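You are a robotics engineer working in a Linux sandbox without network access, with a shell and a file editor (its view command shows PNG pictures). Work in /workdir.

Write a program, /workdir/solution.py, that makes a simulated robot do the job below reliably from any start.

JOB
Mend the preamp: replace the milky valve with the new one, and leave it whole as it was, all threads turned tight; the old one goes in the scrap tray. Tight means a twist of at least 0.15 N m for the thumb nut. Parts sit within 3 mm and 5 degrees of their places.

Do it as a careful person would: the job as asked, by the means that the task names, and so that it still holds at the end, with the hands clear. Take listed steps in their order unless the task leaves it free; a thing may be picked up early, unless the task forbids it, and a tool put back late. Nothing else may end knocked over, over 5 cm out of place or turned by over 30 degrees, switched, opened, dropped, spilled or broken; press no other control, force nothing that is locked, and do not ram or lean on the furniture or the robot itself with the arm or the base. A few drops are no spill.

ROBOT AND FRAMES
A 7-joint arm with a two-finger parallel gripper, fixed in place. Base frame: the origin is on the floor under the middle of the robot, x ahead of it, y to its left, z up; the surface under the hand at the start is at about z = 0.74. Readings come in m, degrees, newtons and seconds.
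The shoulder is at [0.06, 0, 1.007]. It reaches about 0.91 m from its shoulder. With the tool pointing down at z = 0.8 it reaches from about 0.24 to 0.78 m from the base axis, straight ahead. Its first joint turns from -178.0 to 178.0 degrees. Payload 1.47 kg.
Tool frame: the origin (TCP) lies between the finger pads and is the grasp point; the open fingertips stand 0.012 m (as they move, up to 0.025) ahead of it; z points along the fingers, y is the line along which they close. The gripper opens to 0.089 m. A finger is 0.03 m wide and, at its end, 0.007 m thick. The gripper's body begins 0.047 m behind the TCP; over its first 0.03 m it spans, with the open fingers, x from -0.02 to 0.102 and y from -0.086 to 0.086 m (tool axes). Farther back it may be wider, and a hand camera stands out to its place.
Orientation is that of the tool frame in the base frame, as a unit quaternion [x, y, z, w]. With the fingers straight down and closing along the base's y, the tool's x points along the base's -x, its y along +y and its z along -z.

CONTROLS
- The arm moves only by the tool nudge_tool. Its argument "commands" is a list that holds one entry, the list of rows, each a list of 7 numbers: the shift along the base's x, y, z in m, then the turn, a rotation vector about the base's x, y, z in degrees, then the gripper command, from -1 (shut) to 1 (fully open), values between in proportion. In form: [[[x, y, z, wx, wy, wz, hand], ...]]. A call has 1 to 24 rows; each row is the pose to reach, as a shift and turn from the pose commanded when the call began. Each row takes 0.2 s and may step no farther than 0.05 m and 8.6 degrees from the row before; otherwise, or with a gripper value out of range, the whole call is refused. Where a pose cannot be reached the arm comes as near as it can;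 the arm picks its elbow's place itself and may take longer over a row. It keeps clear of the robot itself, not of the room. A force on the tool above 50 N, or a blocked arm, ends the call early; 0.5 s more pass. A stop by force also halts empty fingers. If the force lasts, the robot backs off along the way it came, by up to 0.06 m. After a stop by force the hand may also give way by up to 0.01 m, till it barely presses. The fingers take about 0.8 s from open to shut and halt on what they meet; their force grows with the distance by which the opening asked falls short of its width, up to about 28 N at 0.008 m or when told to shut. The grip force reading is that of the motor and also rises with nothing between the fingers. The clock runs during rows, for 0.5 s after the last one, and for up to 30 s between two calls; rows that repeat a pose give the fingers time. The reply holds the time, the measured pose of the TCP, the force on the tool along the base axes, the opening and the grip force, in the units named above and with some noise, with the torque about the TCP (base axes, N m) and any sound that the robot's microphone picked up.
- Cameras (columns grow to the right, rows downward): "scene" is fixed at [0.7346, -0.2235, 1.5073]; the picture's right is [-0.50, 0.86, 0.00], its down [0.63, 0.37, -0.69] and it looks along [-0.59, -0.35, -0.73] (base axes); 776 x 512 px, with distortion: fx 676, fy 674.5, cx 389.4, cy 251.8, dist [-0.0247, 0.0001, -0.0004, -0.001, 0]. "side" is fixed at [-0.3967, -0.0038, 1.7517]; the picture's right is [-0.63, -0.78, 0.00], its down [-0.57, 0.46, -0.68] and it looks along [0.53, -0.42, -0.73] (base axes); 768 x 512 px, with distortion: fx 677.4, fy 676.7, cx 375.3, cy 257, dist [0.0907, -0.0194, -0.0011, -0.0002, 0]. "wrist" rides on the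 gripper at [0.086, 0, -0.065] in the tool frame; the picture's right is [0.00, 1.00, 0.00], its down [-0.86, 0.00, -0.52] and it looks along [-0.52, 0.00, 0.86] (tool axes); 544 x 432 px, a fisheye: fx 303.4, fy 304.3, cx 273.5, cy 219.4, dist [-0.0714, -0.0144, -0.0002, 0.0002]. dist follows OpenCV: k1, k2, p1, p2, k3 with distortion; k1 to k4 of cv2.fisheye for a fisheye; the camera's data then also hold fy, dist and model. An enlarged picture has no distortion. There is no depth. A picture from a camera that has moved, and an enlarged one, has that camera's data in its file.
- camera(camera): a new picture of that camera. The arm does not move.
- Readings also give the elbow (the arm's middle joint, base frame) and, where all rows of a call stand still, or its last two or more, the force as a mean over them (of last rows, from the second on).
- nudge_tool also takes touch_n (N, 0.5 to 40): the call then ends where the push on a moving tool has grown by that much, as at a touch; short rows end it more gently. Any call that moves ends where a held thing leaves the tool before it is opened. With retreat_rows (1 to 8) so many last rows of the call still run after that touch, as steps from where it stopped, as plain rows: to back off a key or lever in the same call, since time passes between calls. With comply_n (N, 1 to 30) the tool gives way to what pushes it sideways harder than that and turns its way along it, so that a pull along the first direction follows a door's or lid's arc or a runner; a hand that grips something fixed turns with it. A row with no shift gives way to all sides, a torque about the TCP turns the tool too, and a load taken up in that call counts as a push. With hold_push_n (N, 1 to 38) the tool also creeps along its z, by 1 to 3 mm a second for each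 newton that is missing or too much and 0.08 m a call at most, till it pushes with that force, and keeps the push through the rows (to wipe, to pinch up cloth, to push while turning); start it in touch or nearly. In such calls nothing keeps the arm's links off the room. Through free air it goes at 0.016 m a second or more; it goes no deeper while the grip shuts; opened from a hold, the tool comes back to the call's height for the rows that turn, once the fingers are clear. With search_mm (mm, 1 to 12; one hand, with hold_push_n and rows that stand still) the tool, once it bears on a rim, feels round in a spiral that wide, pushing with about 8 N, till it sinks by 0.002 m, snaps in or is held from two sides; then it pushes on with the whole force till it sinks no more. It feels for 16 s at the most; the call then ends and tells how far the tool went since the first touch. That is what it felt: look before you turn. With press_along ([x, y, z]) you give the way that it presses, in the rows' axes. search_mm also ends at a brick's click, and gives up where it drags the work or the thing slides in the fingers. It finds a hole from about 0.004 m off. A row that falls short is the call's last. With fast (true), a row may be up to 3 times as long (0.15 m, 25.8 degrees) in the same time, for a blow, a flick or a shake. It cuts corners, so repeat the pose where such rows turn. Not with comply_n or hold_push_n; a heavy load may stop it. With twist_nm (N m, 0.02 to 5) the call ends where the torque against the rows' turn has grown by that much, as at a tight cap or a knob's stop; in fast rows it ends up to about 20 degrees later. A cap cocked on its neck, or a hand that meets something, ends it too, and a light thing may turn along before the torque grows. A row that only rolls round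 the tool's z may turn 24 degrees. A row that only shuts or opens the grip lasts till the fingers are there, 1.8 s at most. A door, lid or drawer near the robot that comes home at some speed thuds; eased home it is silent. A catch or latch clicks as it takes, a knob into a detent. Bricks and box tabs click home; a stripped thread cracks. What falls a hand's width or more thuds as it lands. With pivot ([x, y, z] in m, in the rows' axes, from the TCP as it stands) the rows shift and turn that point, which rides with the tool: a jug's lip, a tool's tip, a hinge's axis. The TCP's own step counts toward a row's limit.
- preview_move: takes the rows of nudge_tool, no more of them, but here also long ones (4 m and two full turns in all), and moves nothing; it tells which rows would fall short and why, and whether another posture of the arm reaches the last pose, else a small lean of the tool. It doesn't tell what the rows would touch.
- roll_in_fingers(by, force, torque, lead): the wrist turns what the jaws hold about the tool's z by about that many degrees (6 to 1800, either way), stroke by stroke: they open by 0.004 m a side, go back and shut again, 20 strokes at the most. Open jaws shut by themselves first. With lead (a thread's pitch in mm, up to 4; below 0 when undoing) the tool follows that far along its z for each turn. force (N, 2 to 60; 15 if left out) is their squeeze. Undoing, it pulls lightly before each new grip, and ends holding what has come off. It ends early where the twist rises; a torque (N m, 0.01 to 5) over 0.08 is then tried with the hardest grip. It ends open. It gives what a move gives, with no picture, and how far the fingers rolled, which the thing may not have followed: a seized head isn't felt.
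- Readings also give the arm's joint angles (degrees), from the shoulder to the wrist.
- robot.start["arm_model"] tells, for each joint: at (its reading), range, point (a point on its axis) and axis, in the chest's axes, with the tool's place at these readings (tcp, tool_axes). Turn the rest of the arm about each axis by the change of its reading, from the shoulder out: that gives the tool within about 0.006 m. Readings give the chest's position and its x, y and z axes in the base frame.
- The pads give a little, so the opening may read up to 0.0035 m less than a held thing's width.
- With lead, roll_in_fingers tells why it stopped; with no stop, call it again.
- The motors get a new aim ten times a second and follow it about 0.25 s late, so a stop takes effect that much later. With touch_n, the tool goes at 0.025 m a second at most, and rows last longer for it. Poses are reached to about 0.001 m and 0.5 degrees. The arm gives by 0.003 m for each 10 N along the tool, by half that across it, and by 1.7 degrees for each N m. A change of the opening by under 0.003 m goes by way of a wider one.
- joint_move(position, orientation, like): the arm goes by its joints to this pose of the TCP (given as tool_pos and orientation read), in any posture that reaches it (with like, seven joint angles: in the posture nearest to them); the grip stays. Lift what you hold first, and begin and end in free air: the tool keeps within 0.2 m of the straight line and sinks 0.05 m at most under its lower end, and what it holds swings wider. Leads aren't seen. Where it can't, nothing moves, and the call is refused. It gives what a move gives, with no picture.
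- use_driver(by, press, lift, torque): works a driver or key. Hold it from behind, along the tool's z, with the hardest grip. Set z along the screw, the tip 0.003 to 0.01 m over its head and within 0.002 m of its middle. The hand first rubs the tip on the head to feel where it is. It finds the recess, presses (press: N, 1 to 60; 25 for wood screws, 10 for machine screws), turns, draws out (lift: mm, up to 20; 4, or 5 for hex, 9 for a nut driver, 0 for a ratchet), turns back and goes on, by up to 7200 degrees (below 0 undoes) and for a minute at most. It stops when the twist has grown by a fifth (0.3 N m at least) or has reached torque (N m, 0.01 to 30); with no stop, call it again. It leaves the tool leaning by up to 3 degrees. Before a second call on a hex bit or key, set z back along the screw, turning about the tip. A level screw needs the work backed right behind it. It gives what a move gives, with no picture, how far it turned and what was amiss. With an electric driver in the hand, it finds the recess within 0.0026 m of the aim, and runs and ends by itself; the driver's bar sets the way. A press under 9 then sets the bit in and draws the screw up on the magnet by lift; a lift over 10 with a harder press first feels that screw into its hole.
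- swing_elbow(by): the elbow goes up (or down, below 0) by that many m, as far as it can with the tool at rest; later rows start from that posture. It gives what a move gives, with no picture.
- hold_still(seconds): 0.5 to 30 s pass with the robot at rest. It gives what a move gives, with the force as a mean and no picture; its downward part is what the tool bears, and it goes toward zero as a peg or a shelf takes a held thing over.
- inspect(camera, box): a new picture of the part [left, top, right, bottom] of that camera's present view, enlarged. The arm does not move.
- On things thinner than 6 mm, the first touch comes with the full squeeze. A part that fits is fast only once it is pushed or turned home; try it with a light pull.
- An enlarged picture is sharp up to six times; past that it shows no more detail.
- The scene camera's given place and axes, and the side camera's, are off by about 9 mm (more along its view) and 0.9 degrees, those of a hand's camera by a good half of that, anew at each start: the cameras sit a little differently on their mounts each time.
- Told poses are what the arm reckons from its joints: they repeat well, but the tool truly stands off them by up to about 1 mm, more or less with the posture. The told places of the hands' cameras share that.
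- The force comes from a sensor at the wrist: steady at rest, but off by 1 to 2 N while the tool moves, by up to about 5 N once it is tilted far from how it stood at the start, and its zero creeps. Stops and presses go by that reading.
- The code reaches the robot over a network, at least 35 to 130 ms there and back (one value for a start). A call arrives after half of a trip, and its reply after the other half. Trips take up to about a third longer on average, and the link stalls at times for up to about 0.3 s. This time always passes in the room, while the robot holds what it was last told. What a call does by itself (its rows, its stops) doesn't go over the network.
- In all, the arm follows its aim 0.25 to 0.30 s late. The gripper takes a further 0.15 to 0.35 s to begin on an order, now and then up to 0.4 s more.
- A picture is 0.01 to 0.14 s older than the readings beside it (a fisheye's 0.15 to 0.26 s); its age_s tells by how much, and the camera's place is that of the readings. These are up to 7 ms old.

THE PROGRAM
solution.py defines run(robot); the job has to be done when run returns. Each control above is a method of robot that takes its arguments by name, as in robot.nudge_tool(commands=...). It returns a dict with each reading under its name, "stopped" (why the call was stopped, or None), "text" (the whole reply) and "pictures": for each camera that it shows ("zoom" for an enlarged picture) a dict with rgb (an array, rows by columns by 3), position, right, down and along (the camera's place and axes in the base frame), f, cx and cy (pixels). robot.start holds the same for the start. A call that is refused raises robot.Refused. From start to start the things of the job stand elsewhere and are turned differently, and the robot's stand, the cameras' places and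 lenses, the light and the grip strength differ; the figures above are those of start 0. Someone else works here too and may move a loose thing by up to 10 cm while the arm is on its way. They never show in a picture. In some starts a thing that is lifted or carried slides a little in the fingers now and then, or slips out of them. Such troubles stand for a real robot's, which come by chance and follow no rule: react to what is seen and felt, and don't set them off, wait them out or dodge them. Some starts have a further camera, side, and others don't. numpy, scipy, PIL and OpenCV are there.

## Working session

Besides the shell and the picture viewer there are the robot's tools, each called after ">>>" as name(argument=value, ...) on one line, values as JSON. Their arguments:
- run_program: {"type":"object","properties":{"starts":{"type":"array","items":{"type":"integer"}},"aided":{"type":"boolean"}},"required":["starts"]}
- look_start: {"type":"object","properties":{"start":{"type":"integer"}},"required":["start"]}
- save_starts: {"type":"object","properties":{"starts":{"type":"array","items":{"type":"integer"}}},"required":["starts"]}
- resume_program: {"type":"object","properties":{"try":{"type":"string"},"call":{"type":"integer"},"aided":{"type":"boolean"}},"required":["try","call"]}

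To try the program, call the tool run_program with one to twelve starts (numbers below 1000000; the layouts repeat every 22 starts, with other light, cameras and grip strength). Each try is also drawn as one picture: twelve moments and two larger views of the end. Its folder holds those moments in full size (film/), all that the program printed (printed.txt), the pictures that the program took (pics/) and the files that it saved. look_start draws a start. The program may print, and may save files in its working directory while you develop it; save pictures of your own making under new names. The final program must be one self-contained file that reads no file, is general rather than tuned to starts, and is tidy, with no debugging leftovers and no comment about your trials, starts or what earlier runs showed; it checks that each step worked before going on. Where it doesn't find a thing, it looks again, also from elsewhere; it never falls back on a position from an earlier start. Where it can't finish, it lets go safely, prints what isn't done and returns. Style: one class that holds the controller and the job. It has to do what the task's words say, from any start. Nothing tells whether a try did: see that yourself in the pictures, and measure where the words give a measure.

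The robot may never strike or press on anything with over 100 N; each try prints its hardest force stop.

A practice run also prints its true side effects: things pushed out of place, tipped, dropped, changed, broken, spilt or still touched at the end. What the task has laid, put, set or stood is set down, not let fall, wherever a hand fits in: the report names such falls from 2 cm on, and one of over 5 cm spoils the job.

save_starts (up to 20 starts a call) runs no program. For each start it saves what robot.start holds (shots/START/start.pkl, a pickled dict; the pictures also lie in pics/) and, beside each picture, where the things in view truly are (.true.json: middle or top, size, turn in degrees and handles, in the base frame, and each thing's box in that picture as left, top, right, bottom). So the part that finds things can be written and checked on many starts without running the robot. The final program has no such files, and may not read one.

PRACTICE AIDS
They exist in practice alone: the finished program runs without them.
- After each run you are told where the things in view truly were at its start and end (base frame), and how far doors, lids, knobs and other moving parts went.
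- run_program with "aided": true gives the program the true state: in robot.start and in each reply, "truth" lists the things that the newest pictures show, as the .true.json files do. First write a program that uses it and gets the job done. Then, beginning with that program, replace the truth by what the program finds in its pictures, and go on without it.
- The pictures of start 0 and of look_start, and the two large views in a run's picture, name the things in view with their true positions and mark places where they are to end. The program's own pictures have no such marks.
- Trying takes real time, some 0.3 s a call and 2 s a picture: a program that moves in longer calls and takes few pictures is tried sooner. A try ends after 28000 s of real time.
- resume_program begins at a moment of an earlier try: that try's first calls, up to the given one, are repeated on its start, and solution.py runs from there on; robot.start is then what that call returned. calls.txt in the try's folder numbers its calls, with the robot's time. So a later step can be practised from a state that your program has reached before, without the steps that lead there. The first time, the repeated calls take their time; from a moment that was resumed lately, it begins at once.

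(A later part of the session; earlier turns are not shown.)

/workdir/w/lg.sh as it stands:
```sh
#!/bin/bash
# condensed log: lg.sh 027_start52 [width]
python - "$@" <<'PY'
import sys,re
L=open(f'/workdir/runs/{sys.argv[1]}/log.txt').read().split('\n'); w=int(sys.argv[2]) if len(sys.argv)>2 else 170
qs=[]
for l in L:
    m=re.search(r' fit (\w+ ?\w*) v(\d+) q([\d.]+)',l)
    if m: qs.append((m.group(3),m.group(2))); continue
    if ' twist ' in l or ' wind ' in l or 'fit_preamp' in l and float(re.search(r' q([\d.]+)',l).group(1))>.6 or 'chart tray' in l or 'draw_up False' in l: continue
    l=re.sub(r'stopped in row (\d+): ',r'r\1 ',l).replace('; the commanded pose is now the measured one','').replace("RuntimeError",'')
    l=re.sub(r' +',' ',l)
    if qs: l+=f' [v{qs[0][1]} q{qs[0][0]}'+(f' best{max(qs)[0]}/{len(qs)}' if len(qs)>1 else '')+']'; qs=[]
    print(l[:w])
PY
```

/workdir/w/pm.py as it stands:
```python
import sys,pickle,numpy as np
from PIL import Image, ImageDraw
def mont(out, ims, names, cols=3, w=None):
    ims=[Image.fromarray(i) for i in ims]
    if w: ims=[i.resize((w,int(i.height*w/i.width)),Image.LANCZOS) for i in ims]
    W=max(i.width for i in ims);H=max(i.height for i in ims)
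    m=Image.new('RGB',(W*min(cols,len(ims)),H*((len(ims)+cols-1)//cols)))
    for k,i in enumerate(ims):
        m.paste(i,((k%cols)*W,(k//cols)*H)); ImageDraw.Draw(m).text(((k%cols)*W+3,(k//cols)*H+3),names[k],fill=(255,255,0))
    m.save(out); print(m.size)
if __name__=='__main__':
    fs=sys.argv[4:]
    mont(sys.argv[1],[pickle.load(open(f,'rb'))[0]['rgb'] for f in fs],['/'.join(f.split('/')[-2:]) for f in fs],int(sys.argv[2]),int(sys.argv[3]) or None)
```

>>> run_program(starts=[57,64,65,66,67,68,69,70], aided=true)

```text
start 57: the program ran to its end; ended at 881 s after 495 calls; force stops 0; side effects: none; picture: runs/031_start57/film.png
truly, at the start (base frame, m): valve guard middle [0.195, -0.556, 0.859], turned -180.0 degrees; thumb nut middle [0.263, -0.556, 0.892], turned -180.0 degrees; thumb nut middle [0.127, -0.556, 0.892], turned -180.0 degrees; valve middle [0.221, -0.556, 0.828], turned -180.0 degrees; new valve middle [0.069, -0.395, 0.782], turned -92.0 degrees; milky valve middle [0.169, -0.556, 0.828], turned -180.0 degrees; scrap tray top [0.396, -0.514, 0.744], turned 0.0 degrees; pop shield middle [-0.13, -0.585, 0.869], turned -130.0 degrees; preamp gain knob middle [0.131, -0.513, 0.764], turned to -140.0 degrees (shut -140.0, open 140.0); valve holder middle [0.021, -0.576, 0.751], turned -175.0 degrees; valve preamp middle [0.195, -0.58, 0.817], turned -180.0 degrees; stand stem middle [-0.16, -0.495, 0.78], turned 180.0 degrees; shield holder middle [-0.13, -0.585, 0.752], turned -130.0 degrees
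truly, at the end (base frame, m): valve guard middle [0.321, -0.487, 0.778], turned 92.0 degrees; thumb nut middle [0.275, -0.417, 0.748], turned -119.0 degrees; thumb nut middle [0.317, -0.335, 0.748], turned -79.0 degrees; valve middle [0.221, -0.556, 0.828], turned -180.0 degrees; new valve middle [0.069, -0.395, 0.782], turned -92.0 degrees; milky valve middle [0.255, -0.487, 0.774], turned -92.0 degrees; scrap tray top [0.394, -0.515, 0.744], turned -2.0 degrees; valve preamp middle [0.195, -0.58, 0.817], turned -180.0 degrees; preamp gain knob middle [0.131, -0.513, 0.764], turned to -140.0 degrees (shut -140.0, open 140.0); leaflet middle [0.182, -0.801, 0.873], turned -167.0 degrees; scrap tray middle [0.394, -0.515, 0.754], turned -2.0 degrees; pop shield middle [-0.13, -0.585, 0.869], turned -130.0 degrees
truly, parts that move: preamp gain knob turns from -140 (shut) to 140 (open) degrees: -140 at the start, -140 to -140 on the way, -140 at the end; red power switch turns from -14 (shut) to 14 (open) degrees: -14 at the start, -14 to -14 on the way, -14 at the end; desktop synth cutoff knob turns from -140 (shut) to 140 (open) degrees: 75 at the start, 75 to 75 on the way, 75 at the end; desktop synth volume knob turns from -140 (shut) to 140 (open) degrees: -60 at the start, -60 to -60 on the way, -60 at the end
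Setback: the right nut slipped out of the fingers.
Setback: the guard slipped out of the fingers.
Setback: the tray is not where it was thought to be.
Setback: the old valve slipped out of the fingers.
Setback: the old valve is not where it was thought to be.
Setback: the old valve is not where it was thought to be.
Setback: the old valve is not where it was thought to be.
Setback: the old valve is not where it was thought to be.
Setback: the old valve is not where it was thought to be.
Setback: there is no room to grip the old valve.
Not done: put the milky valve in the scrap tray; fit the new valve; refit the guard; refit and tighten the left nut; refit and tighten the right nut.
clock 880.9 real 997 looks 124

start 64: the program ran to its end; ended at 1489 s after 831 calls; force stops 0; side effects: none; picture: runs/031_start64/film.png
truly, at the start (base frame, m): valve guard middle [0.195, -0.506, 0.859], turned -180.0 degrees; thumb nut middle [0.263, -0.506, 0.892], turned -180.0 degrees; thumb nut middle [0.127, -0.506, 0.892], turned -180.0 degrees; valve middle [0.221, -0.506, 0.828], turned -180.0 degrees; new valve middle [0.001, -0.522, 0.782], turned -140.0 degrees; milky valve middle [0.169, -0.506, 0.828], turned -180.0 degrees; scrap tray top [0.381, -0.44, 0.744], turned 158.0 degrees; pop shield middle [-0.13, -0.535, 0.869], turned -130.0 degrees; stand stem middle [-0.16, -0.445, 0.78], turned 180.0 degrees; shield holder middle [-0.13, -0.535, 0.752], turned -130.0 degrees; preamp gain knob middle [0.131, -0.463, 0.764], turned to -140.0 degrees (shut -140.0, open 140.0)
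truly, at the end (base frame, m): valve guard middle [0.195, -0.506, 0.859], turned -180.0 degrees; thumb nut middle [0.263, -0.506, 0.892], turned -103.0 degrees; thumb nut middle [-0.033, -0.35, 0.748], turned 50.0 degrees; valve middle [0.221, -0.506, 0.828], turned -180.0 degrees; new valve middle [0.169, -0.506, 0.828], turned 180.0 degrees; milky valve middle [0.383, -0.442, 0.759], turned -13.0 degrees; scrap tray top [0.382, -0.441, 0.744], turned 158.0 degrees; pop shield middle [-0.13, -0.535, 0.869], turned -130.0 degrees; stand stem middle [-0.16, -0.445, 0.78], turned 180.0 degrees; preamp gain knob middle [0.131, -0.463, 0.764], turned to -140.0 degrees (shut -140.0, open 140.0)
truly, parts that move: preamp gain knob turns from -140 (shut) to 140 (open) degrees: -140 at the start, -140 to -140 on the way, -140 at the end; red power switch turns from -14 (shut) to 14 (open) degrees: -14 at the start, -14 to -14 on the way, -14 at the end; desktop synth cutoff knob turns from -140 (shut) to 140 (open) degrees: 75 at the start, 75 to 75 on the way, 75 at the end; desktop synth volume knob turns from -140 (shut) to 140 (open) degrees: -60 at the start, -60 to -60 on the way, -60 at the end
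Setback: the guard slipped out of the fingers.
Setback: the old valve slipped out of the fingers.
Setback: the new valve slipped out of the fingers.
Setback: the guard slipped out of the fingers.
Setback: the left nut slipped out of the fingers.
Setback: the left nut slipped out of the fingers.
Setback: the left nut slipped out of the fingers.
Setback: the left nut slipped out of the fingers.
Setback: the left nut does not keep still.
Setback: the right nut slipped out of the fingers.
Not done: refit and tighten the right nut.
clock 1489.1 real 1635 looks 183

start 65: the program ran to its end; ended at 948 s after 550 calls; force stops 0; side effects: none; picture: runs/031_start65/film.png
truly, at the start (base frame, m): valve guard middle [0.531, -0.326, 0.859], turned -135.0 degrees; thumb nut middle [0.579, -0.278, 0.892], turned -135.0 degrees; thumb nut middle [0.483, -0.374, 0.892], turned -135.0 degrees; valve middle [0.549, -0.308, 0.828], turned -135.0 degrees; new valve middle [0.45, -0.242, 0.782], turned -110.0 degrees; milky valve middle [0.513, -0.344, 0.828], turned -135.0 degrees; scrap tray top [0.648, -0.19, 0.744], turned -122.0 degrees; pop shield middle [0.322, -0.576, 0.869], turned -85.0 degrees; preamp gain knob middle [0.456, -0.341, 0.764], turned to -140.0 degrees (shut -140.0, open 140.0); stand stem middle [0.237, -0.534, 0.78], turned -135.0 degrees
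truly, at the end (base frame, m): valve guard middle [0.354, -0.187, 0.766], turned -125.0 degrees; thumb nut middle [0.545, -0.085, 0.748], turned -52.0 degrees; thumb nut middle [0.387, -0.388, 0.748], turned -55.0 degrees; valve middle [0.549, -0.308, 0.828], turned -135.0 degrees; new valve middle [0.513, -0.344, 0.828], turned -135.0 degrees; milky valve middle [0.652, -0.19, 0.759], turned 60.0 degrees; scrap tray top [0.648, -0.19, 0.744], turned -122.0 degrees; preamp gain knob middle [0.455, -0.341, 0.764], turned to -140.0 degrees (shut -140.0, open 140.0)
truly, parts that move: preamp gain knob turns from -140 (shut) to 140 (open) degrees: -140 at the start, -140 to -140 on the way, -140 at the end; red power switch turns from -14 (shut) to 14 (open) degrees: -14 at the start, -14 to -14 on the way, -14 at the end; desktop synth cutoff knob turns from -140 (shut) to 140 (open) degrees: 75 at the start, 75 to 75 on the way, 75 at the end; desktop synth volume knob turns from -140 (shut) to 140 (open) degrees: -60 at the start, -60 to -60 on the way, -60 at the end
Setback: the right nut slipped out of the fingers.
Setback: the old valve slipped out of the fingers.
Setback: there is no room to grip the old valve.
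Setback: the guard slipped out of the fingers.
Setback: the guard is not where it was thought to be.
Setback: the guard is not where it was thought to be.
Setback: the guard is not where it was thought to be.
Setback: the guard is not where it was thought to be.
Setback: the guard is not where it was thought to be.
Setback: the guard is not where it was thought to be.
Not done: refit the guard; refit and tighten the left nut; refit and tighten the right nut.
clock 948.1 real 1116 looks 144

start 66: the program ran to its end; ended at 1205 s after 671 calls; force stops 0; side effects: none; picture: runs/031_start66/film.png
truly, at the start (base frame, m): valve guard middle [0.195, -0.506, 0.859], turned -180.0 degrees; thumb nut middle [0.263, -0.506, 0.892], turned -180.0 degrees; thumb nut middle [0.127, -0.506, 0.892], turned -180.0 degrees; valve middle [0.221, -0.506, 0.828], turned -180.0 degrees; new valve middle [0.077, -0.345, 0.782], turned 108.0 degrees; milky valve middle [0.169, -0.506, 0.828], turned -180.0 degrees; scrap tray top [0.385, -0.537, 0.744], turned -167.0 degrees; pop shield middle [-0.13, -0.535, 0.869], turned -130.0 degrees; preamp gain knob middle [0.131, -0.463, 0.764], turned to -140.0 degrees (shut -140.0, open 140.0); valve preamp middle [0.195, -0.53, 0.817], turned -180.0 degrees; valve holder middle [-0.007, -0.445, 0.751], turned -149.0 degrees; stand stem middle [-0.16, -0.445, 0.78], turned 180.0 degrees; shield holder middle [-0.13, -0.535, 0.752], turned -130.0 degrees; scrap tray middle [0.385, -0.537, 0.754], turned -167.0 degrees
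truly, at the end (base frame, m): valve guard middle [0.195, -0.506, 0.859], turned 180.0 degrees; thumb nut middle [0.281, -0.427, 0.752], turned -145.0 degrees; thumb nut middle [0.263, -0.505, 0.892], turned -158.0 degrees; valve middle [0.221, -0.506, 0.828], turned -180.0 degrees; new valve middle [0.169, -0.506, 0.828], turned 179.0 degrees; milky valve middle [0.383, -0.544, 0.759], turned 21.0 degrees; scrap tray top [0.384, -0.536, 0.744], turned -167.0 degrees; valve preamp middle [0.195, -0.53, 0.817], turned -180.0 degrees; preamp gain knob middle [0.131, -0.463, 0.764], turned to -140.0 degrees (shut -140.0, open 140.0); scrap tray middle [0.384, -0.536, 0.754], turned -167.0 degrees
truly, parts that move: preamp gain knob turns from -140 (shut) to 140 (open) degrees: -140 at the start, -140 to -140 on the way, -140 at the end; red power switch turns from -14 (shut) to 14 (open) degrees: -14 at the start, -14 to -14 on the way, -14 at the end; desktop synth cutoff knob turns from -140 (shut) to 140 (open) degrees: 75 at the start, 75 to 75 on the way, 75 at the end; desktop synth volume knob turns from -140 (shut) to 140 (open) degrees: -60 at the start, -60 to -60 on the way, -60 at the end
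Setback: the left nut slipped out of the fingers.
Setback: the right nut slipped out of the fingers.
Setback: the new valve slipped out of the fingers.
Setback: the new valve is not where it was thought to be.
Setback: the guard is not where it was thought to be.
Setback: there is no room to grip the right nut.
Setback: there is no room to grip the right nut.
Setback: there is no room to grip the right nut.
Setback: there is no room to grip the right nut.
Setback: there is no room to grip the right nut.
Not done: refit and tighten the right nut.
clock 1204.5 real 1417 looks 156

start 67: the program ran to its end; ended at 943 s after 560 calls; force stops 0; side effects: none; picture: runs/031_start67/film.png
truly, at the start (base frame, m): valve guard middle [0.566, -0.291, 0.859], turned -135.0 degrees; thumb nut middle [0.614, -0.243, 0.892], turned -135.0 degrees; thumb nut middle [0.518, -0.339, 0.892], turned -135.0 degrees; valve middle [0.585, -0.272, 0.828], turned -135.0 degrees; new valve middle [0.43, -0.33, 0.755], turned 158.0 degrees; milky valve middle [0.548, -0.309, 0.828], turned -135.0 degrees; scrap tray top [0.716, -0.174, 0.744], turned -162.0 degrees; pop shield middle [0.357, -0.541, 0.869], turned -85.0 degrees; stand stem middle [0.272, -0.499, 0.78], turned -135.0 degrees; preamp gain knob middle [0.491, -0.306, 0.764], turned to -140.0 degrees (shut -140.0, open 140.0); valve holder middle [0.431, -0.234, 0.751], turned -112.0 degrees; shield holder middle [0.357, -0.541, 0.752], turned -85.0 degrees; valve preamp middle [0.583, -0.308, 0.817], turned -135.0 degrees
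truly, at the end (base frame, m): valve guard middle [0.379, 0.003, 0.766], turned -123.0 degrees; thumb nut middle [0.566, -0.121, 0.748], turned -75.0 degrees; thumb nut middle [0.297, -0.39, 0.748], turned -103.0 degrees; valve middle [0.585, -0.272, 0.828], turned -135.0 degrees; new valve middle [0.548, -0.309, 0.828], turned -135.0 degrees; milky valve middle [0.715, -0.171, 0.76], turned -10.0 degrees; scrap tray top [0.717, -0.174, 0.744], turned -162.0 degrees; pop shield middle [0.357, -0.541, 0.869], turned -85.0 degrees; preamp gain knob middle [0.491, -0.306, 0.764], turned to -140.0 degrees (shut -140.0, open 140.0); valve preamp middle [0.583, -0.308, 0.817], turned -135.0 degrees; valve holder middle [0.431, -0.234, 0.751], turned -112.0 degrees
truly, parts that move: preamp gain knob turns from -140 (shut) to 140 (open) degrees: -140 at the start, -140 to -140 on the way, -140 at the end; red power switch turns from -14 (shut) to 14 (open) degrees: -14 at the start, -14 to -14 on the way, -14 at the end; desktop synth cutoff knob turns from -140 (shut) to 140 (open) degrees: 75 at the start, 75 to 75 on the way, 75 at the end; desktop synth volume knob turns from -140 (shut) to 140 (open) degrees: -60 at the start, -60 to -60 on the way, -60 at the end
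Setback: the guard slipped out of the fingers.
Setback: the new valve slipped out of the fingers.
Setback: the guard is not where it was thought to be.
Setback: there is no room to grip the guard.
Setback: the guard is not where it was thought to be.
Setback: there is no room to grip the guard.
Setback: the guard is not where it was thought to be.
Setback: there is no room to grip the guard.
Setback: there is no room to grip the guard.
Setback: there is no room to grip the guard.
Not done: refit the guard; refit and tighten the left nut; refit and tighten the right nut.
clock 943.2 real 1078 looks 143

start 68: the program ran to its end; ended at 886 s after 539 calls; force stops 0; side effects: none; picture: runs/031_start68/film.png
truly, at the start (base frame, m): valve guard middle [0.566, -0.291, 0.859], turned -135.0 degrees; thumb nut middle [0.614, -0.243, 0.892], turned -135.0 degrees; thumb nut middle [0.518, -0.339, 0.892], turned -135.0 degrees; valve middle [0.585, -0.272, 0.828], turned -135.0 degrees; new valve middle [0.384, -0.203, 0.782], turned 132.0 degrees; milky valve middle [0.548, -0.309, 0.828], turned -135.0 degrees; scrap tray top [0.672, -0.127, 0.744], turned -125.0 degrees
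truly, at the end (base frame, m): valve guard middle [0.641, -0.231, 0.842], turned 77.0 degrees; thumb nut middle [0.523, -0.079, 0.748], turned -59.0 degrees; thumb nut middle [0.265, -0.401, 0.748], turned 22.0 degrees; valve middle [0.585, -0.272, 0.828], turned -135.0 degrees; new valve middle [0.548, -0.309, 0.828], turned -136.0 degrees; milky valve middle [0.673, -0.126, 0.759], turned -119.0 degrees; scrap tray top [0.673, -0.127, 0.744], turned -125.0 degrees; valve preamp middle [0.583, -0.308, 0.817], turned -135.0 degrees; preamp gain knob middle [0.491, -0.306, 0.764], turned to -140.0 degrees (shut -140.0, open 140.0); pop shield middle [0.357, -0.541, 0.869], turned -85.0 degrees; scrap tray middle [0.673, -0.127, 0.754], turned -125.0 degrees
truly, parts that move: red power switch turns from -14 (shut) to 14 (open) degrees: -14 at the start, -14 to -14 on the way, -14 at the end; preamp gain knob turns from -140 (shut) to 140 (open) degrees: -140 at the start, -140 to -140 on the way, -140 at the end; desktop synth cutoff knob turns from -140 (shut) to 140 (open) degrees: 75 at the start, 75 to 75 on the way, 75 at the end; desktop synth volume knob turns from -140 (shut) to 140 (open) degrees: -60 at the start, -60 to -60 on the way, -60 at the end
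Setback: the right nut slipped out of the fingers.
Setback: the guard slipped out of the fingers.
Setback: there is no room for the hand at the tray.
Setback: the old valve slipped out of the fingers.
Setback: the old valve is not where it was thought to be.
Setback: the old valve does not keep still.
Setback: the arm fell short.
Setback: caught again.
Setback: the new valve slipped out of the fingers.
Setback: there is no room to grip the guard.
Not done: refit the guard; refit and tighten the left nut; refit and tighten the right nut.
clock 886.1 real 1041 looks 129

start 69: the program ran to its end; ended at 1132 s after 670 calls; force stops 0; side effects: valve blown was dropped, not set down; picture: runs/031_start69/film.png
truly, at the start (base frame, m): valve guard middle [0.566, -0.291, 0.859], turned -135.0 degrees; thumb nut middle [0.614, -0.243, 0.892], turned -135.0 degrees; thumb nut middle [0.518, -0.339, 0.892], turned -135.0 degrees; valve middle [0.585, -0.272, 0.828], turned -135.0 degrees; new valve middle [0.435, -0.285, 0.782], turned 124.0 degrees; milky valve middle [0.548, -0.309, 0.828], turned -135.0 degrees; scrap tray top [0.725, -0.18, 0.744], turned -137.0 degrees
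truly, at the end (base frame, m): valve guard middle [0.566, -0.291, 0.859], turned -134.0 degrees; thumb nut middle [0.614, -0.242, 0.892], turned -51.0 degrees; thumb nut middle [0.366, -0.423, 0.748], turned 18.0 degrees; valve middle [0.585, -0.272, 0.828], turned -135.0 degrees; new valve middle [0.548, -0.309, 0.828], turned -135.0 degrees; milky valve middle [0.727, -0.173, 0.759], turned -135.0 degrees; scrap tray top [0.727, -0.175, 0.744], turned -138.0 degrees; pop shield middle [0.357, -0.541, 0.869], turned -85.0 degrees; stand stem middle [0.272, -0.499, 0.78], turned -135.0 degrees; shield holder middle [0.357, -0.541, 0.752], turned -85.0 degrees; preamp gain knob middle [0.491, -0.306, 0.764], turned to -140.0 degrees (shut -140.0, open 140.0); valve holder middle [0.509, -0.486, 0.751], turned -161.0 degrees
truly, parts that move: red power switch turns from -14 (shut) to 14 (open) degrees: -14 at the start, -14 to -14 on the way, -14 at the end; preamp gain knob turns from -140 (shut) to 140 (open) degrees: -140 at the start, -140 to -140 on the way, -140 at the end; desktop synth cutoff knob turns from -140 (shut) to 140 (open) degrees: 75 at the start, 75 to 75 on the way, 75 at the end; desktop synth volume knob turns from -140 (shut) to 140 (open) degrees: -60 at the start, -60 to -60 on the way, -60 at the end
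Setback: the guard slipped out of the fingers.
Setback: the old valve slipped out of the fingers.
Setback: the guard is not where it was thought to be.
Setback: there is no room to grip the left nut.
Setback: the left nut slipped out of the fingers.
Setback: the right nut slipped out of the fingers.
Setback: the fingers met something on their way down.
Setback: the fingers met something on their way down.
Setback: the fingers met something on their way down.
Setback: the fingers met something on their way down.
Not done: refit and tighten the right nut.
clock 1132.4 real 1405 looks 156

start 70: the program ran to its end; ended at 1009 s after 587 calls; force stops 0; side effects: none; picture: runs/031_start70/film.png
truly, at the start (base frame, m): valve guard middle [0.556, 0.145, 0.859], turned -90.0 degrees; thumb nut middle [0.556, 0.213, 0.892], turned -90.0 degrees; thumb nut middle [0.556, 0.077, 0.892], turned -90.0 degrees; valve middle [0.556, 0.171, 0.828], turned -90.0 degrees; new valve middle [0.425, 0.303, 0.782], turned 48.0 degrees; milky valve middle [0.556, 0.119, 0.828], turned -90.0 degrees; scrap tray top [0.675, 0.328, 0.744], turned -97.0 degrees; preamp gain knob middle [0.513, 0.081, 0.764], turned to -140.0 degrees (shut -140.0, open 140.0); valve preamp middle [0.58, 0.145, 0.817], turned -90.0 degrees
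truly, at the end (base frame, m): valve guard middle [0.557, 0.145, 0.859], turned -90.0 degrees; thumb nut middle [0.397, 0.125, 0.748], turned -36.0 degrees; thumb nut middle [0.434, -0.02, 0.75], turned -31.0 degrees; valve middle [0.556, 0.171, 0.828], turned -90.0 degrees; new valve middle [0.556, 0.119, 0.828], turned -89.0 degrees; milky valve middle [0.674, 0.331, 0.759], turned -99.0 degrees; scrap tray top [0.675, 0.328, 0.744], turned -97.0 degrees; pop shield middle [0.585, -0.18, 0.869], turned -40.0 degrees; preamp gain knob middle [0.513, 0.081, 0.764], turned to -140.0 degrees (shut -140.0, open 140.0); stand stem middle [0.495, -0.21, 0.78], turned -90.0 degrees; valve preamp middle [0.58, 0.145, 0.817], turned -90.0 degrees
truly, parts that move: preamp gain knob turns from -140 (shut) to 140 (open) degrees: -140 at the start, -140 to -140 on the way, -140 at the end; red power switch turns from -14 (shut) to 14 (open) degrees: -14 at the start, -14 to -14 on the way, -14 at the end; desktop synth cutoff knob turns from -140 (shut) to 140 (open) degrees: 75 at the start, 75 to 75 on the way, 75 at the end; desktop synth volume knob turns from -140 (shut) to 140 (open) degrees: -60 at the start, -60 to -60 on the way, -60 at the end
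Setback: the right nut slipped out of the fingers.
Setback: the guard slipped out of the fingers.
Setback: the old valve slipped out of the fingers.
Setback: the guard slipped out of the fingers.
Setback: the guard is not where it was thought to be.
Setback: the left nut is not where it was thought to be.
Setback: the left nut is not where it was thought to be.
Setback: the left nut is not where it was thought to be.
Setback: the left nut is not where it was thought to be.
Setback: the left nut is not where it was thought to be.
Not done: refit and tighten the left nut; refit and tighten the right nut.
clock 1009.3 real 1199 looks 152
```

```bash
cd /workdir && for s in 57 64 65 66 67 68 69 70; do echo "## $s"; grep -E 'DROP|SETBACK' runs/031_start$s/log.txt | grep -v 'SETBACK.*slipped.*_drop_nudge., .shift' | sed -e "s/RuntimeError//; s/\[.*\]//; s/\.[0-9]\([,)]\)/\1/g; s/ not where it was thought to be/ NW/; s/SETBACK //" | cut -c1-130 | awk '{k=$0; sub(/^ *[0-9.]+ +/,"",k); sub(/call.*/,"",k); if(k!=p)print; p=k}'; done
```

```text
## 57
 308.4  DROP right nut from (68,0,931) -> (-80,-138,748) tilt 0 (68,0,897) tilt 0
 453.1  DROP guard from (-131,-67,964) -> (-125,-69,778) tilt 150
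 482.4  ('the tray is NW')  call 258 view 40
 591.3  DROP old valve from (-34,-68,795) -> (-59,-68,774) tilt 44
 609.8  ('the old valve is NW')  call 333 view 63
 877.2  ('there is no room to grip the old valve')  call 493 view 124
## 64
 338.8  DROP guard from (-120,-240,824) -> (-113,-224,764) tilt 0
 433.5  DROP old valve from (10,-89,775) -> (-60,-96,756) tilt 92
 521.9  ('the new valve slipped out of the fingers')  call 292 view 54
 762.8  DROP guard from (-89,-137,844) -> (-83,-148,764) tilt 0
 864.2  DROP left nut from (26,-77,851) -> (-82,-147,750) tilt 36 (24,-76,748) tilt 180
 936.6  ('the left nut slipped out of the fingers')  call 532 view 116
1183.5  ('the left nut does not keep still')  call 667 view 157
## 65
 308.0  DROP right nut from (129,-47,911) -> (-180,-160,748) tilt 0 (145,-57,748) tilt 0
 444.7  DROP old valve from (-56,-55,845) -> (-66,-94,756) tilt 92
 459.8  ('there is no room to grip the old valve')  call 253 view 47
 684.4  DROP guard from (68,-28,964) -> (27,-222,766) tilt 90
 696.1  ('the guard is NW')  call 403 view 89
## 66
 194.5  DROP left nut from (-103,-69,881) -> (-86,-78,752) tilt 90 (67,0,892) tilt 0
 333.8  DROP right nut from (13,-49,931) -> (-86,-78,752) tilt 90 (-128,-110,748) tilt 0
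 526.5  DROP new valve from (107,-151,775) -> (46,-122,756) tilt 92
 585.7  ('the new valve is NW')  call 327 view 66
 747.1  ('the guard is NW')  call 422 view 92
 971.8  ('there is no room to grip the right nut')  call 551 view 112
## 67
 322.8  DROP guard from (-49,-51,964) -> (-74,-339,766) tilt 90
 498.6  DROP new valve from (257,-251,790) -> (296,-244,756) tilt 92
 626.8  ('the guard is NW')  call 370 view 71
 665.0  ('there is no room to grip the guard')  call 395 view 81
 715.0  ('the guard is NW')  call 425 view 92
 758.0  ('there is no room to grip the guard')  call 451 view 102
 807.3  ('the guard is NW')  call 480 view 113
 852.5  ('there is no room to grip the guard')  call 506 view 123
## 68
 258.2  ('the right nut slipped out of the fingers')  call 141 view 16
 356.2  DROP guard from (-34,-13,964) -> (-99,-7,843) tilt 79
 399.6  ('there is no room for the hand at the tray')  call 226 view 39
 449.6  DROP old valve from (-17,-103,891) -> (-6,-63,775) tilt 42
 466.6  ('the old valve is NW')  call 267 view 51
 534.8  ('the old valve does not keep still')  call 313 view 67
 628.3  ('the arm fell short')  call 371 view 83
 709.0  ('caught again')  call 422 view 100
 714.7  ('the new valve slipped out of the fingers')  call 426 view 100
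 748.0  DROP new valve from (64,-182,775) -> (29,-218,756) tilt 92
 882.9  ('there is no room to grip the guard')  call 537 view 129
## 69
 322.4  DROP guard from (-80,-112,880) -> (-86,-109,764) tilt 0
 406.6  DROP old valve from (-107,7,905) -> (-300,-14,758) tilt 87
 562.5  ('the guard is NW')  call 338 view 65
 632.8  ('there is no room to grip the left nut')  call 386 view 80
 734.0  DROP left nut from (-107,-80,861) -> (-107,-78,748) tilt 0 (259,-100,748) tilt 0
 909.5  DROP right nut from (209,-61,905) -> (-68,-0,892) tilt 0 (235,-47,748) tilt 180
 937.8  ('the fingers met something on their way down')  call 563 view 120
## 70
 305.3  DROP right nut from (159,-119,791) -> (20,-159,748) tilt 0 (165,-122,750) tilt 38
 369.3  DROP guard from (190,-63,824) -> (190,-66,764) tilt 0
 456.8  DROP old valve from (9,-69,795) -> (-194,-322,756) tilt 92
 627.5  DROP guard from (143,-40,914) -> (148,-32,764) tilt 0
 642.8  ('the guard is NW')  call 380 view 82
 752.9  ('the left nut is NW')  call 445 view 101
```

```bash
cd /workdir && w/lg.sh 031_start64 150 | awk '$1>864 && $1<1300' | grep -v -E 'preamp at|chart (old|right|new)|let go|lower gap|== recover|touch_n' | sed -e 's/ arm .*//' | head -70
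```

```text
 864.2 DROP left nut from (26.7,-77.6,851.0) -> (-82.5,-147.3,750.0) tilt 36 (24.5,-76.2,748.0) tilt 180
 864.2 chart left nut at (24.0,-76.0,748.0) lean 0.0 err (0.5,-0.2,-0.0) tilt 180 yaw -48
 864.2 == refit_nut left nut call 505
 872.7 grasp left nut h 60 lean 20 room 4
 884.4 located left nut at (24.3,-75.2,748.0) lean 180.0 err (0.1,-1.0,-0.0) tilt 180 yaw -48 [v113 q0.51 best1.00/15]
 884.4 grasp left nut h -150 lean 60 room 4
 897.6 located left nut at (24.5,-75.8,747.9) lean 0.0 err (0.0,-0.4,-0.1) tilt 180 yaw 132 [v114 q0.88 best1.00/15]
 897.6 grasp left nut h 60 lean 20 room 4
 910.7 located left nut at (24.8,-74.6,747.8) lean 180.0 err (-0.3,-1.6,-0.2) tilt 180 yaw -48 [v115 q0.62 best1.00/15]
 910.7 grasp left nut h -150 lean 60 room 4
 923.8 located left nut at (24.3,-75.4,747.8) lean 180.0 err (0.2,-0.8,-0.2) tilt 180 yaw -48 [v116 q0.88 best0.95/15]
 930.4 place left nut (112.4,-142.1,752.9) h -165 room 51
 936.6 SETBACK ('the left nut slipped out of the fingers') ['refit_nut', 'start_nut', 'park', 'bring_down', '_travel', 'travel', 'follow', '_drop_nudg
 976.1 chart left nut at (168.0,-124.0,748.0) lean 0.0 err (0.5,-4.1,-4.0) tilt 90 yaw 26
 976.1 == refit_nut left nut call 556
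 984.3 grasp left nut h 150 lean 0 room 66
 989.8 located left nut at (168.7,-127.0,752.0) lean 90.0 err (-0.2,-1.0,0.0) tilt 90 yaw 90 [v127 q0.40 best0.96/15]
 989.8 grasp left nut h -116 lean 20 room 42
 996.2 located left nut at (169.1,-127.2,752.0) lean 90.0 err (-0.6,-0.9,-0.0) tilt 90 yaw 91 [v128 q1.00]
1002.5 place left nut (268.0,-159.9,752.0) h -180 room 73
1004.2 ! 570 {} z 0.807 F [0.4, 0.0, -0.4] r9 the held thing left the tool
1006.6 SETBACK ('the left nut slipped out of the fingers') ['refit_nut', 'start_nut', 'park', 'bring_down', '_travel', 'travel', 'follow', '_drop_nudg
1045.7 chart left nut at (192.0,-132.0,748.0) lean 0.0 err (-3.5,-2.0,-4.0) tilt 90 yaw 41
1045.7 == refit_nut left nut call 594
1054.5 grasp left nut h 150 lean 0 room 90
1060.2 located left nut at (189.3,-133.2,751.9) lean 90.0 err (-0.8,-0.9,-0.1) tilt 90 yaw 94 [v139 q0.49 best0.94/15]
1060.2 grasp left nut h -127 lean 20 room 45
1066.2 located left nut at (189.6,-132.9,751.9) lean 90.0 err (-1.1,-1.1,-0.1) tilt 90 yaw 89 [v140 q1.00]
1072.5 place left nut (287.7,-162.1,752.0) h 165 room 69
1077.5 in hand left nut change (-0.0,-0.1,-0.2) at (280.3,-160.0,787.6) lean 89.7 err (-0.8,0.1,0.6) tilt 90 yaw 102 [v141 q1.00]
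1087.4 grasp left nut h -15 lean 60 room 54
1096.5 located left nut at (280.3,-159.8,752.0) lean 90.0 err (-1.8,-0.1,-0.0) tilt 90 yaw -2 [v142 q0.95]
1096.5 grasp left nut h -17 lean 60 room 57
1099.5 located left nut at (280.1,-159.8,751.9) lean 90.0 err (-1.6,-0.1,-0.1) tilt 90 yaw -2 [v143 q1.00]
1105.2 place left nut (302.4,-138.6,758.9) h 30 room 79
1105.2 ! 626 {} z 0.7933 F [0.5, 0.7, -0.2] r8 the held thing left the tool
1107.9 SETBACK ('the left nut slipped out of the fingers') ['refit_nut', 'start_nut', 'park', 'bring_down', '_travel', 'travel', 'follow', '_drop_nudg
1145.6 chart left nut at (-84.0,-148.0,748.0) lean 0.0 err (1.5,0.7,-2.0) tilt 36 yaw -73
1145.6 == refit_nut left nut call 649
1154.3 grasp left nut h -180 lean 0 room 44
1159.1 located left nut at (-80.4,-145.7,752.1) lean 90.0 err (-2.0,-1.6,2.1) tilt 36 yaw 139 [v154 q0.38 best0.82/15]
1159.1 grasp left nut h 32 lean 20 room 34
1170.4 located left nut at (-80.4,-148.8,752.3) lean 90.0 err (-2.1,1.5,2.3) tilt 36 yaw 82 [v155 q0.55 best0.71/15]
1170.4 grasp left nut h -25 lean 20 room 9
1174.7 located left nut at (-84.4,-144.4,752.3) lean 90.0 err (1.9,-2.9,2.3) tilt 36 yaw -152 [v156 q0.54 best0.74/15]
1174.7 grasp left nut h 101 lean 0 room 43
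1183.5 located left nut at (-81.3,-149.9,752.4) lean 90.0 err (-1.1,2.6,2.4) tilt 36 yaw 66 [v157 q0.45 best0.80/15]
1183.5 SETBACK ('the left nut does not keep still') ['refit_nut', 'start_nut', 'pick_up'] call 667 view 157
1218.9 chart left nut at (-84.0,-148.0,748.0) lean 0.0 err (1.5,0.7,-2.0) tilt 36 yaw -73
1218.9 == refit_nut left nut call 689
1231.6 grasp left nut h -170 lean 0 room 44
1236.4 located left nut at (-81.2,-145.3,752.0) lean 90.0 err (-1.3,-2.0,2.0) tilt 36 yaw 147 [v168 q0.39 best0.94/15]
1236.4 grasp left nut h 40 lean 20 room 36
1246.5 located left nut at (-79.8,-148.9,752.3) lean 90.0 err (-2.6,1.6,2.3) tilt 36 yaw 88 [v169 q0.56 best0.72/15]
1246.5 grasp left nut h 161 lean 50 room 16
1259.6 located left nut at (-79.7,-148.1,752.4) lean 90.0 err (-2.8,0.8,2.4) tilt 36 yaw 94 [v170 q0.61 best0.64/15]
1265.5 place left nut (-142.7,-220.0,759.9) h -180 room 56
1270.6 in hand left nut change (1.0,-0.0,0.3) at (-138.3,-219.5,787.3) lean 20.6 err (-4.1,0.2,-1.7) tilt 71 yaw 125 [v171 q0.47]
1280.5 grasp left nut h -140 lean 0 room 46
1283.8 located left nut at (-138.5,-218.7,751.8) lean 90.0 err (-0.9,-1.7,-0.2) tilt 90 yaw -94 [v172 q0.43 best0.82/15]
1283.8 grasp left nut h -39 lean 0 room 49
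1289.6 located left nut at (-139.0,-218.5,751.9) lean 90.0 err (-0.4,-1.8,-0.1) tilt 90 yaw -90 [v173 q0.90 best0.91/15]
1296.1 place left nut (-145.7,-225.6,752.0) h -135 room 47
```

```bash
cd /workdir && w/lg.sh 031_start66 150 | awk '$1>940 && $1<1020' | grep -v -E 'preamp at|chart (old)|let go|lower gap|touch_n' | sed -e 's/ arm .*//'; w/lg.sh 031_start69 150 | awk '($1>555 && $1<700) || ($1>905 && $1<940)' | grep -v -E 'preamp at|chart (old)|let go|lower gap' | sed -e 's/ arm .*//';  w/lg.sh 031_start65 150 | awk '$1>440 && $1<520' | grep -v -E 'preamp at|chart (left|right)|let go|lower gap' | sed -e 's/ arm .*//'
```

```text
 948.8 tighten 0.325 grip 28.5 [0.0, 0.06, 0.09, 0.09, 0.05, 0.14, 0.15, 0.21, 0.11, 0.01, 0.19, 0.2, 0.07, 0.01, 0.33]
 951.7 == refit_nut right nut call 542
 954.9 grasp right nut h 80 lean 20 room 25
 971.8 located right nut at (-85.9,-79.5,752.0) lean 90.0 err (-0.7,0.6,-0.0) tilt 90 yaw -89 [v112 q0.48 best1.00/15]
 971.8 SETBACK ('there is no room to grip the right nut') ['refit_nut', 'start_nut', 'pick_up', 'choose_grasp', 'choose_grasp', 'require'] call 551 vi
 971.8 == recover call 551
1007.6 chart right nut at (-84.0,-80.0,748.0) lean 0.0 err (-2.7,1.1,-4.0) tilt 90 yaw -35
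1007.6 == refit_nut right nut call 573
1015.7 grasp right nut h 80 lean 20 room 25
 555.3 stripe_error v63 -0.0869890458840168 at (26.0,-0.0,828.5) lean 0.0 err (-0.2,-0.2,0.5) tilt 0 yaw 1
 555.3 == refit_guard call 332
 557.8 grasp guard h 10 lean 0 room 20
 562.5 SETBACK ('the guard is not where it was thought to be') ['refit_guard', 'pick_up', 'locate', 'locate'] call 338 view 65 [v65 q0.36]
 562.5 == recover call 338
 593.2 chart left nut at (-292.0,140.0,748.0) lean 0.0 err (304.7,-62.5,-0.0) tilt 0 yaw -62
 593.2 chart right nut at (260.0,-100.0,748.0) lean 0.0 err (-0.5,-0.7,-0.0) tilt 0 yaw -35
 593.2 chart guard at (-152.0,-120.0,764.5) lean 0.0 err (2.0,0.5,0.5) tilt 0 yaw 5
 593.2 == refit_guard call 360
 600.4 grasp guard h -170 lean 0 room 34
 605.0 located guard at (-150.6,-121.0,765.6) lean 0.0 err (0.2,0.3,1.6) tilt 0 yaw -0 [v76 q1.00]
 605.0 grasp guard h -175 lean 0 room 35
 607.7 located guard at (-150.3,-121.4,764.7) lean 0.0 err (-0.2,0.3,0.7) tilt 0 yaw -0 [v77 q1.00]
 617.6 in hand guard change (-0.1,0.5,-0.5) at (0.1,-0.7,939.6) lean 0.1 err (-0.4,0.6,0.6) tilt 0 yaw -0 [v78 q1.00]
 621.8 ! 378 {'touch_n': 5} z 0.8998 F [-0.6, 0.8, -1.3] r5 the force on the tool changed by as much as was asked; the commanded pose now lies on the 
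 623.3 ! 379 {'touch_n': 5} z 0.8888 F [0.1, 0.2, -0.3] r10 the force on the tool changed by as much as was asked; the commanded pose now lies on the 
 629.9 == refit_nut left nut call 383 [v79 q0.89]
 632.8 SETBACK ('there is no room to grip the left nut') ['refit_nut', 'start_nut', 'pick_up', 'choose_grasp', 'choose_grasp', 'require'] call 386 vie
 632.8 == recover call 386
 668.8 chart left nut at (-120.0,-120.0,748.0) lean 0.0 err (-0.7,-0.1,-0.0) tilt 0 yaw -62
 668.8 chart right nut at (260.0,-100.0,748.0) lean 0.0 err (-0.5,-0.7,-0.0) tilt 0 yaw -35
 668.8 == refit_nut left nut call 409
 677.0 grasp left nut h -175 lean 0 room 28
 681.5 located left nut at (-121.3,-119.2,748.1) lean 0.0 err (0.8,0.3,0.1) tilt 0 yaw 73 [v91 q0.82 best1.00/15]
 681.5 grasp left nut h -175 lean 0 room 28
 684.5 located left nut at (-120.9,-119.8,748.1) lean 0.0 err (0.1,0.4,0.1) tilt 0 yaw 73 [v92 q1.00]
 692.1 ! 423 {} z 0.8723 F [0.1, 0.1, 0.0] heard: thud
 699.2 SETBACK ('the left nut slipped out of the fingers') ['refit_nut', 'start_nut', '_travel', 'travel', 'follow', '_drop_nudge', 'shift', '_drop_nu
 699.2 == recover call 426
 909.5 DROP right nut from (209.2,-61.4,905.0) -> (-68.3,-0.7,892.0) tilt 0 (235.1,-47.9,748.0) tilt 180
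 909.5 chart right nut at (232.0,-48.0,748.0) lean 0.0 err (2.1,2.3,-0.0) tilt 180 yaw -153
 909.5 == refit_nut right nut call 550
 917.0 grasp right nut h 165 lean 0 room 26
 921.6 located right nut at (234.3,-47.9,748.0) lean 180.0 err (0.5,0.6,0.0) tilt 180 yaw 162 [v119 q0.49 best1.00/15]
 921.6 grasp right nut h -25 lean 60 room 14
 934.9 located right nut at (235.3,-48.1,748.1) lean 180.0 err (-0.3,-0.0,0.1) tilt 180 yaw 162 [v120 q1.00]
 934.9 ! 562 {'touch_n': 5} z 0.7903 F [0.2, 1.7, 1.2] r2 the force on the tool changed by as much as was asked; the commanded pose now lies on the ro
 936.8 ! 563 {'touch_n': 5} z 0.7898 F [-0.1, 1.5, 0.8] r1 the force on the tool changed by as much as was asked; the commanded pose now lies on the r
 937.8 SETBACK ('the fingers met something on their way down') ['refit_nut', 'start_nut', 'pick_up', 'reach_down'] call 563 view 120
 937.8 == recover call 563
 444.7 DROP old valve from (-56.9,-55.5,845.2) -> (-66.5,-94.9,756.0) tilt 92
 444.7 chart new valve at (-4.0,-112.0,782.5) lean 0.0 err (4.6,-1.0,0.5) tilt 0 yaw 65
 444.7 chart guard at (240.0,-176.0,764.5) lean 0.0 err (2.5,-1.7,0.5) tilt 0 yaw -5
 444.7 chart old valve at (-64.0,-92.0,756.5) lean 91.5 err (0.2,-3.8,0.5) tilt 92 yaw 14
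 444.7 == scrap_old_valve call 244
 451.9 located tray at (-178.4,-13.1,753.8) lean 0.0 err (-0.1,-0.0,-0.2) tilt 0 yaw 0 [v45 q0.83]
 459.8 located old valve at (-66.7,-93.8,756.6) lean 91.5 err (0.8,-0.6,0.6) tilt 92 yaw 1 [v47 q0.89]
 459.8 SETBACK ('there is no room to grip the old valve') ['scrap_old_valve', 'pick_up', 'choose_grasp', 'choose_grasp', 'require'] call 253 view 47
 459.8 == recover call 253
 493.0 chart new valve at (0.0,-112.0,782.5) lean 0.0 err (1.7,-3.8,0.5) tilt 0 yaw 65
 493.0 chart guard at (240.0,-176.0,764.5) lean 0.0 err (2.5,-1.7,0.5) tilt 0 yaw -5
 493.0 chart old valve at (-64.0,-92.0,756.5) lean 91.5 err (0.2,-3.8,0.5) tilt 92 yaw 14
 493.0 == scrap_old_valve call 275
 502.4 located tray at (-179.3,-12.6,754.1) lean 0.0 err (0.9,0.3,0.1) tilt 0 yaw 0 [v57 q0.96]
 512.8 located old valve at (-66.9,-94.3,756.7) lean 91.5 err (0.6,-0.1,0.7) tilt 92 yaw 0 [v59 q0.82 best0.83/3]
 512.8 grasp old valve h 96 lean 10 room 8
```

```bash
cd /workdir && python w/pm.py /tmp/a.png 4 380 runs/028_start54/v04{1,4,7}.pkl runs/031_start64/v141.pkl; grep -h 'slipped' runs/0{18,2[029]}_*/log.txt | wc -l; grep -B6 'slipped' runs/031_start68/log.txt | head -8 | cut -c1-200;  grep -B8 '521.9  SETBACK' runs/031_start64/log.txt | cut -c1-200; grep -B4 '936.6  SETBACK' runs/031_start64/log.txt | cut -c1-200
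```

```text
(1520, 380)
8
 239.5  draw_up False 0.0 [0.11, -0.1, -6.52, -0.1]
 244.1  twist -324 z 0.9158 F [-0.4, 0.0, -0.1] push -0.1 M 0.01 j -8.5 146.7
 245.3  wind 162 F [-0.4, -1.2, 0.4] off (-0.3,-0.3) felt (0.2,0.8) open 0.0249
 248.7  twist 324 z 0.9163 F [-0.2, -0.3, -0.3] push -0.3 M 0.02 j 41.0 -162.3
 253.0  draw_up True 9.6 [-0.62, -0.44, -0.53]
 253.8  place right nut (240.0,-140.0,756.0) h 30 room 40 arm [   0.36    0.52   29.1  -131.12]
 258.2  SETBACK RuntimeError('the right nut slipped out of the fingers') ['take_off_nut', 'park', 'bring_down', '_travel', 'travel', 'follow', '_drop_nudge', 'nudge', 'nudge'] call 141 view 16
--
 507.7  grasp new valve h 179 lean 0 room 6 arm [ 0.45  0.   42.6  84.58]
 513.1  fit new valve v53 q0.85 moved (-0.3,0.4,-0.2)
 513.1  fit new valve v53 q0.85 moved (0.5,0.5,-3.5)
 513.1  located new valve at (194.1,16.3,783.6) lean 0.0 err (-0.8,-1.4,1.6) tilt 0 yaw 1
 519.4  fit held valve v54 q0.92 moved (0.3,-0.1,-0.3)
 519.4  in hand new valve change (-0.3,-0.1,0.3) at (193.5,16.8,803.4) lean 0.2 err (-0.1,-0.9,1.4) tilt 1 yaw 1
 519.4  stripe_angle v54 -1.3 at (193.5,16.8,803.4) lean 0.2 err (-0.1,-0.9,1.4) tilt 1 yaw -0
 519.4  ! 292 {} z 1.006 F [0.6, -0.3, -0.8] stopped in row 6: the held thing left the tool; the commanded pose is now the measured one
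 521.9  SETBACK RuntimeError('the new valve slipped out of the fingers') ['fit_new_valve', 'fetch_new_valve', '_travel', 'travel', 'move', 'follow', '_drop_nudge', 'nudge', 'nudge'] call 292 view 54
 923.8  fit left nut v116 q0.77 moved (-1.8,3.2,-0.1)
 923.8  fit left nut v116 q0.88 moved (0.5,0.8,0.1)
 923.8  located left nut at (24.3,-75.4,747.8) lean 180.0 err (0.2,-0.8,-0.2) tilt 180 yaw -48
 930.4  place left nut (112.4,-142.1,752.9) h -165 room 51 arm [ 0.33 29.3  39.99 42.7 ]
 936.6  SETBACK RuntimeError('the left nut slipped out of the fingers') ['refit_nut', 'start_nut', 'park', 'bring_down', '_travel', 'travel', 'follow', '_drop_nudge', 'nudge', 'nudge'] call 532 view 1
```

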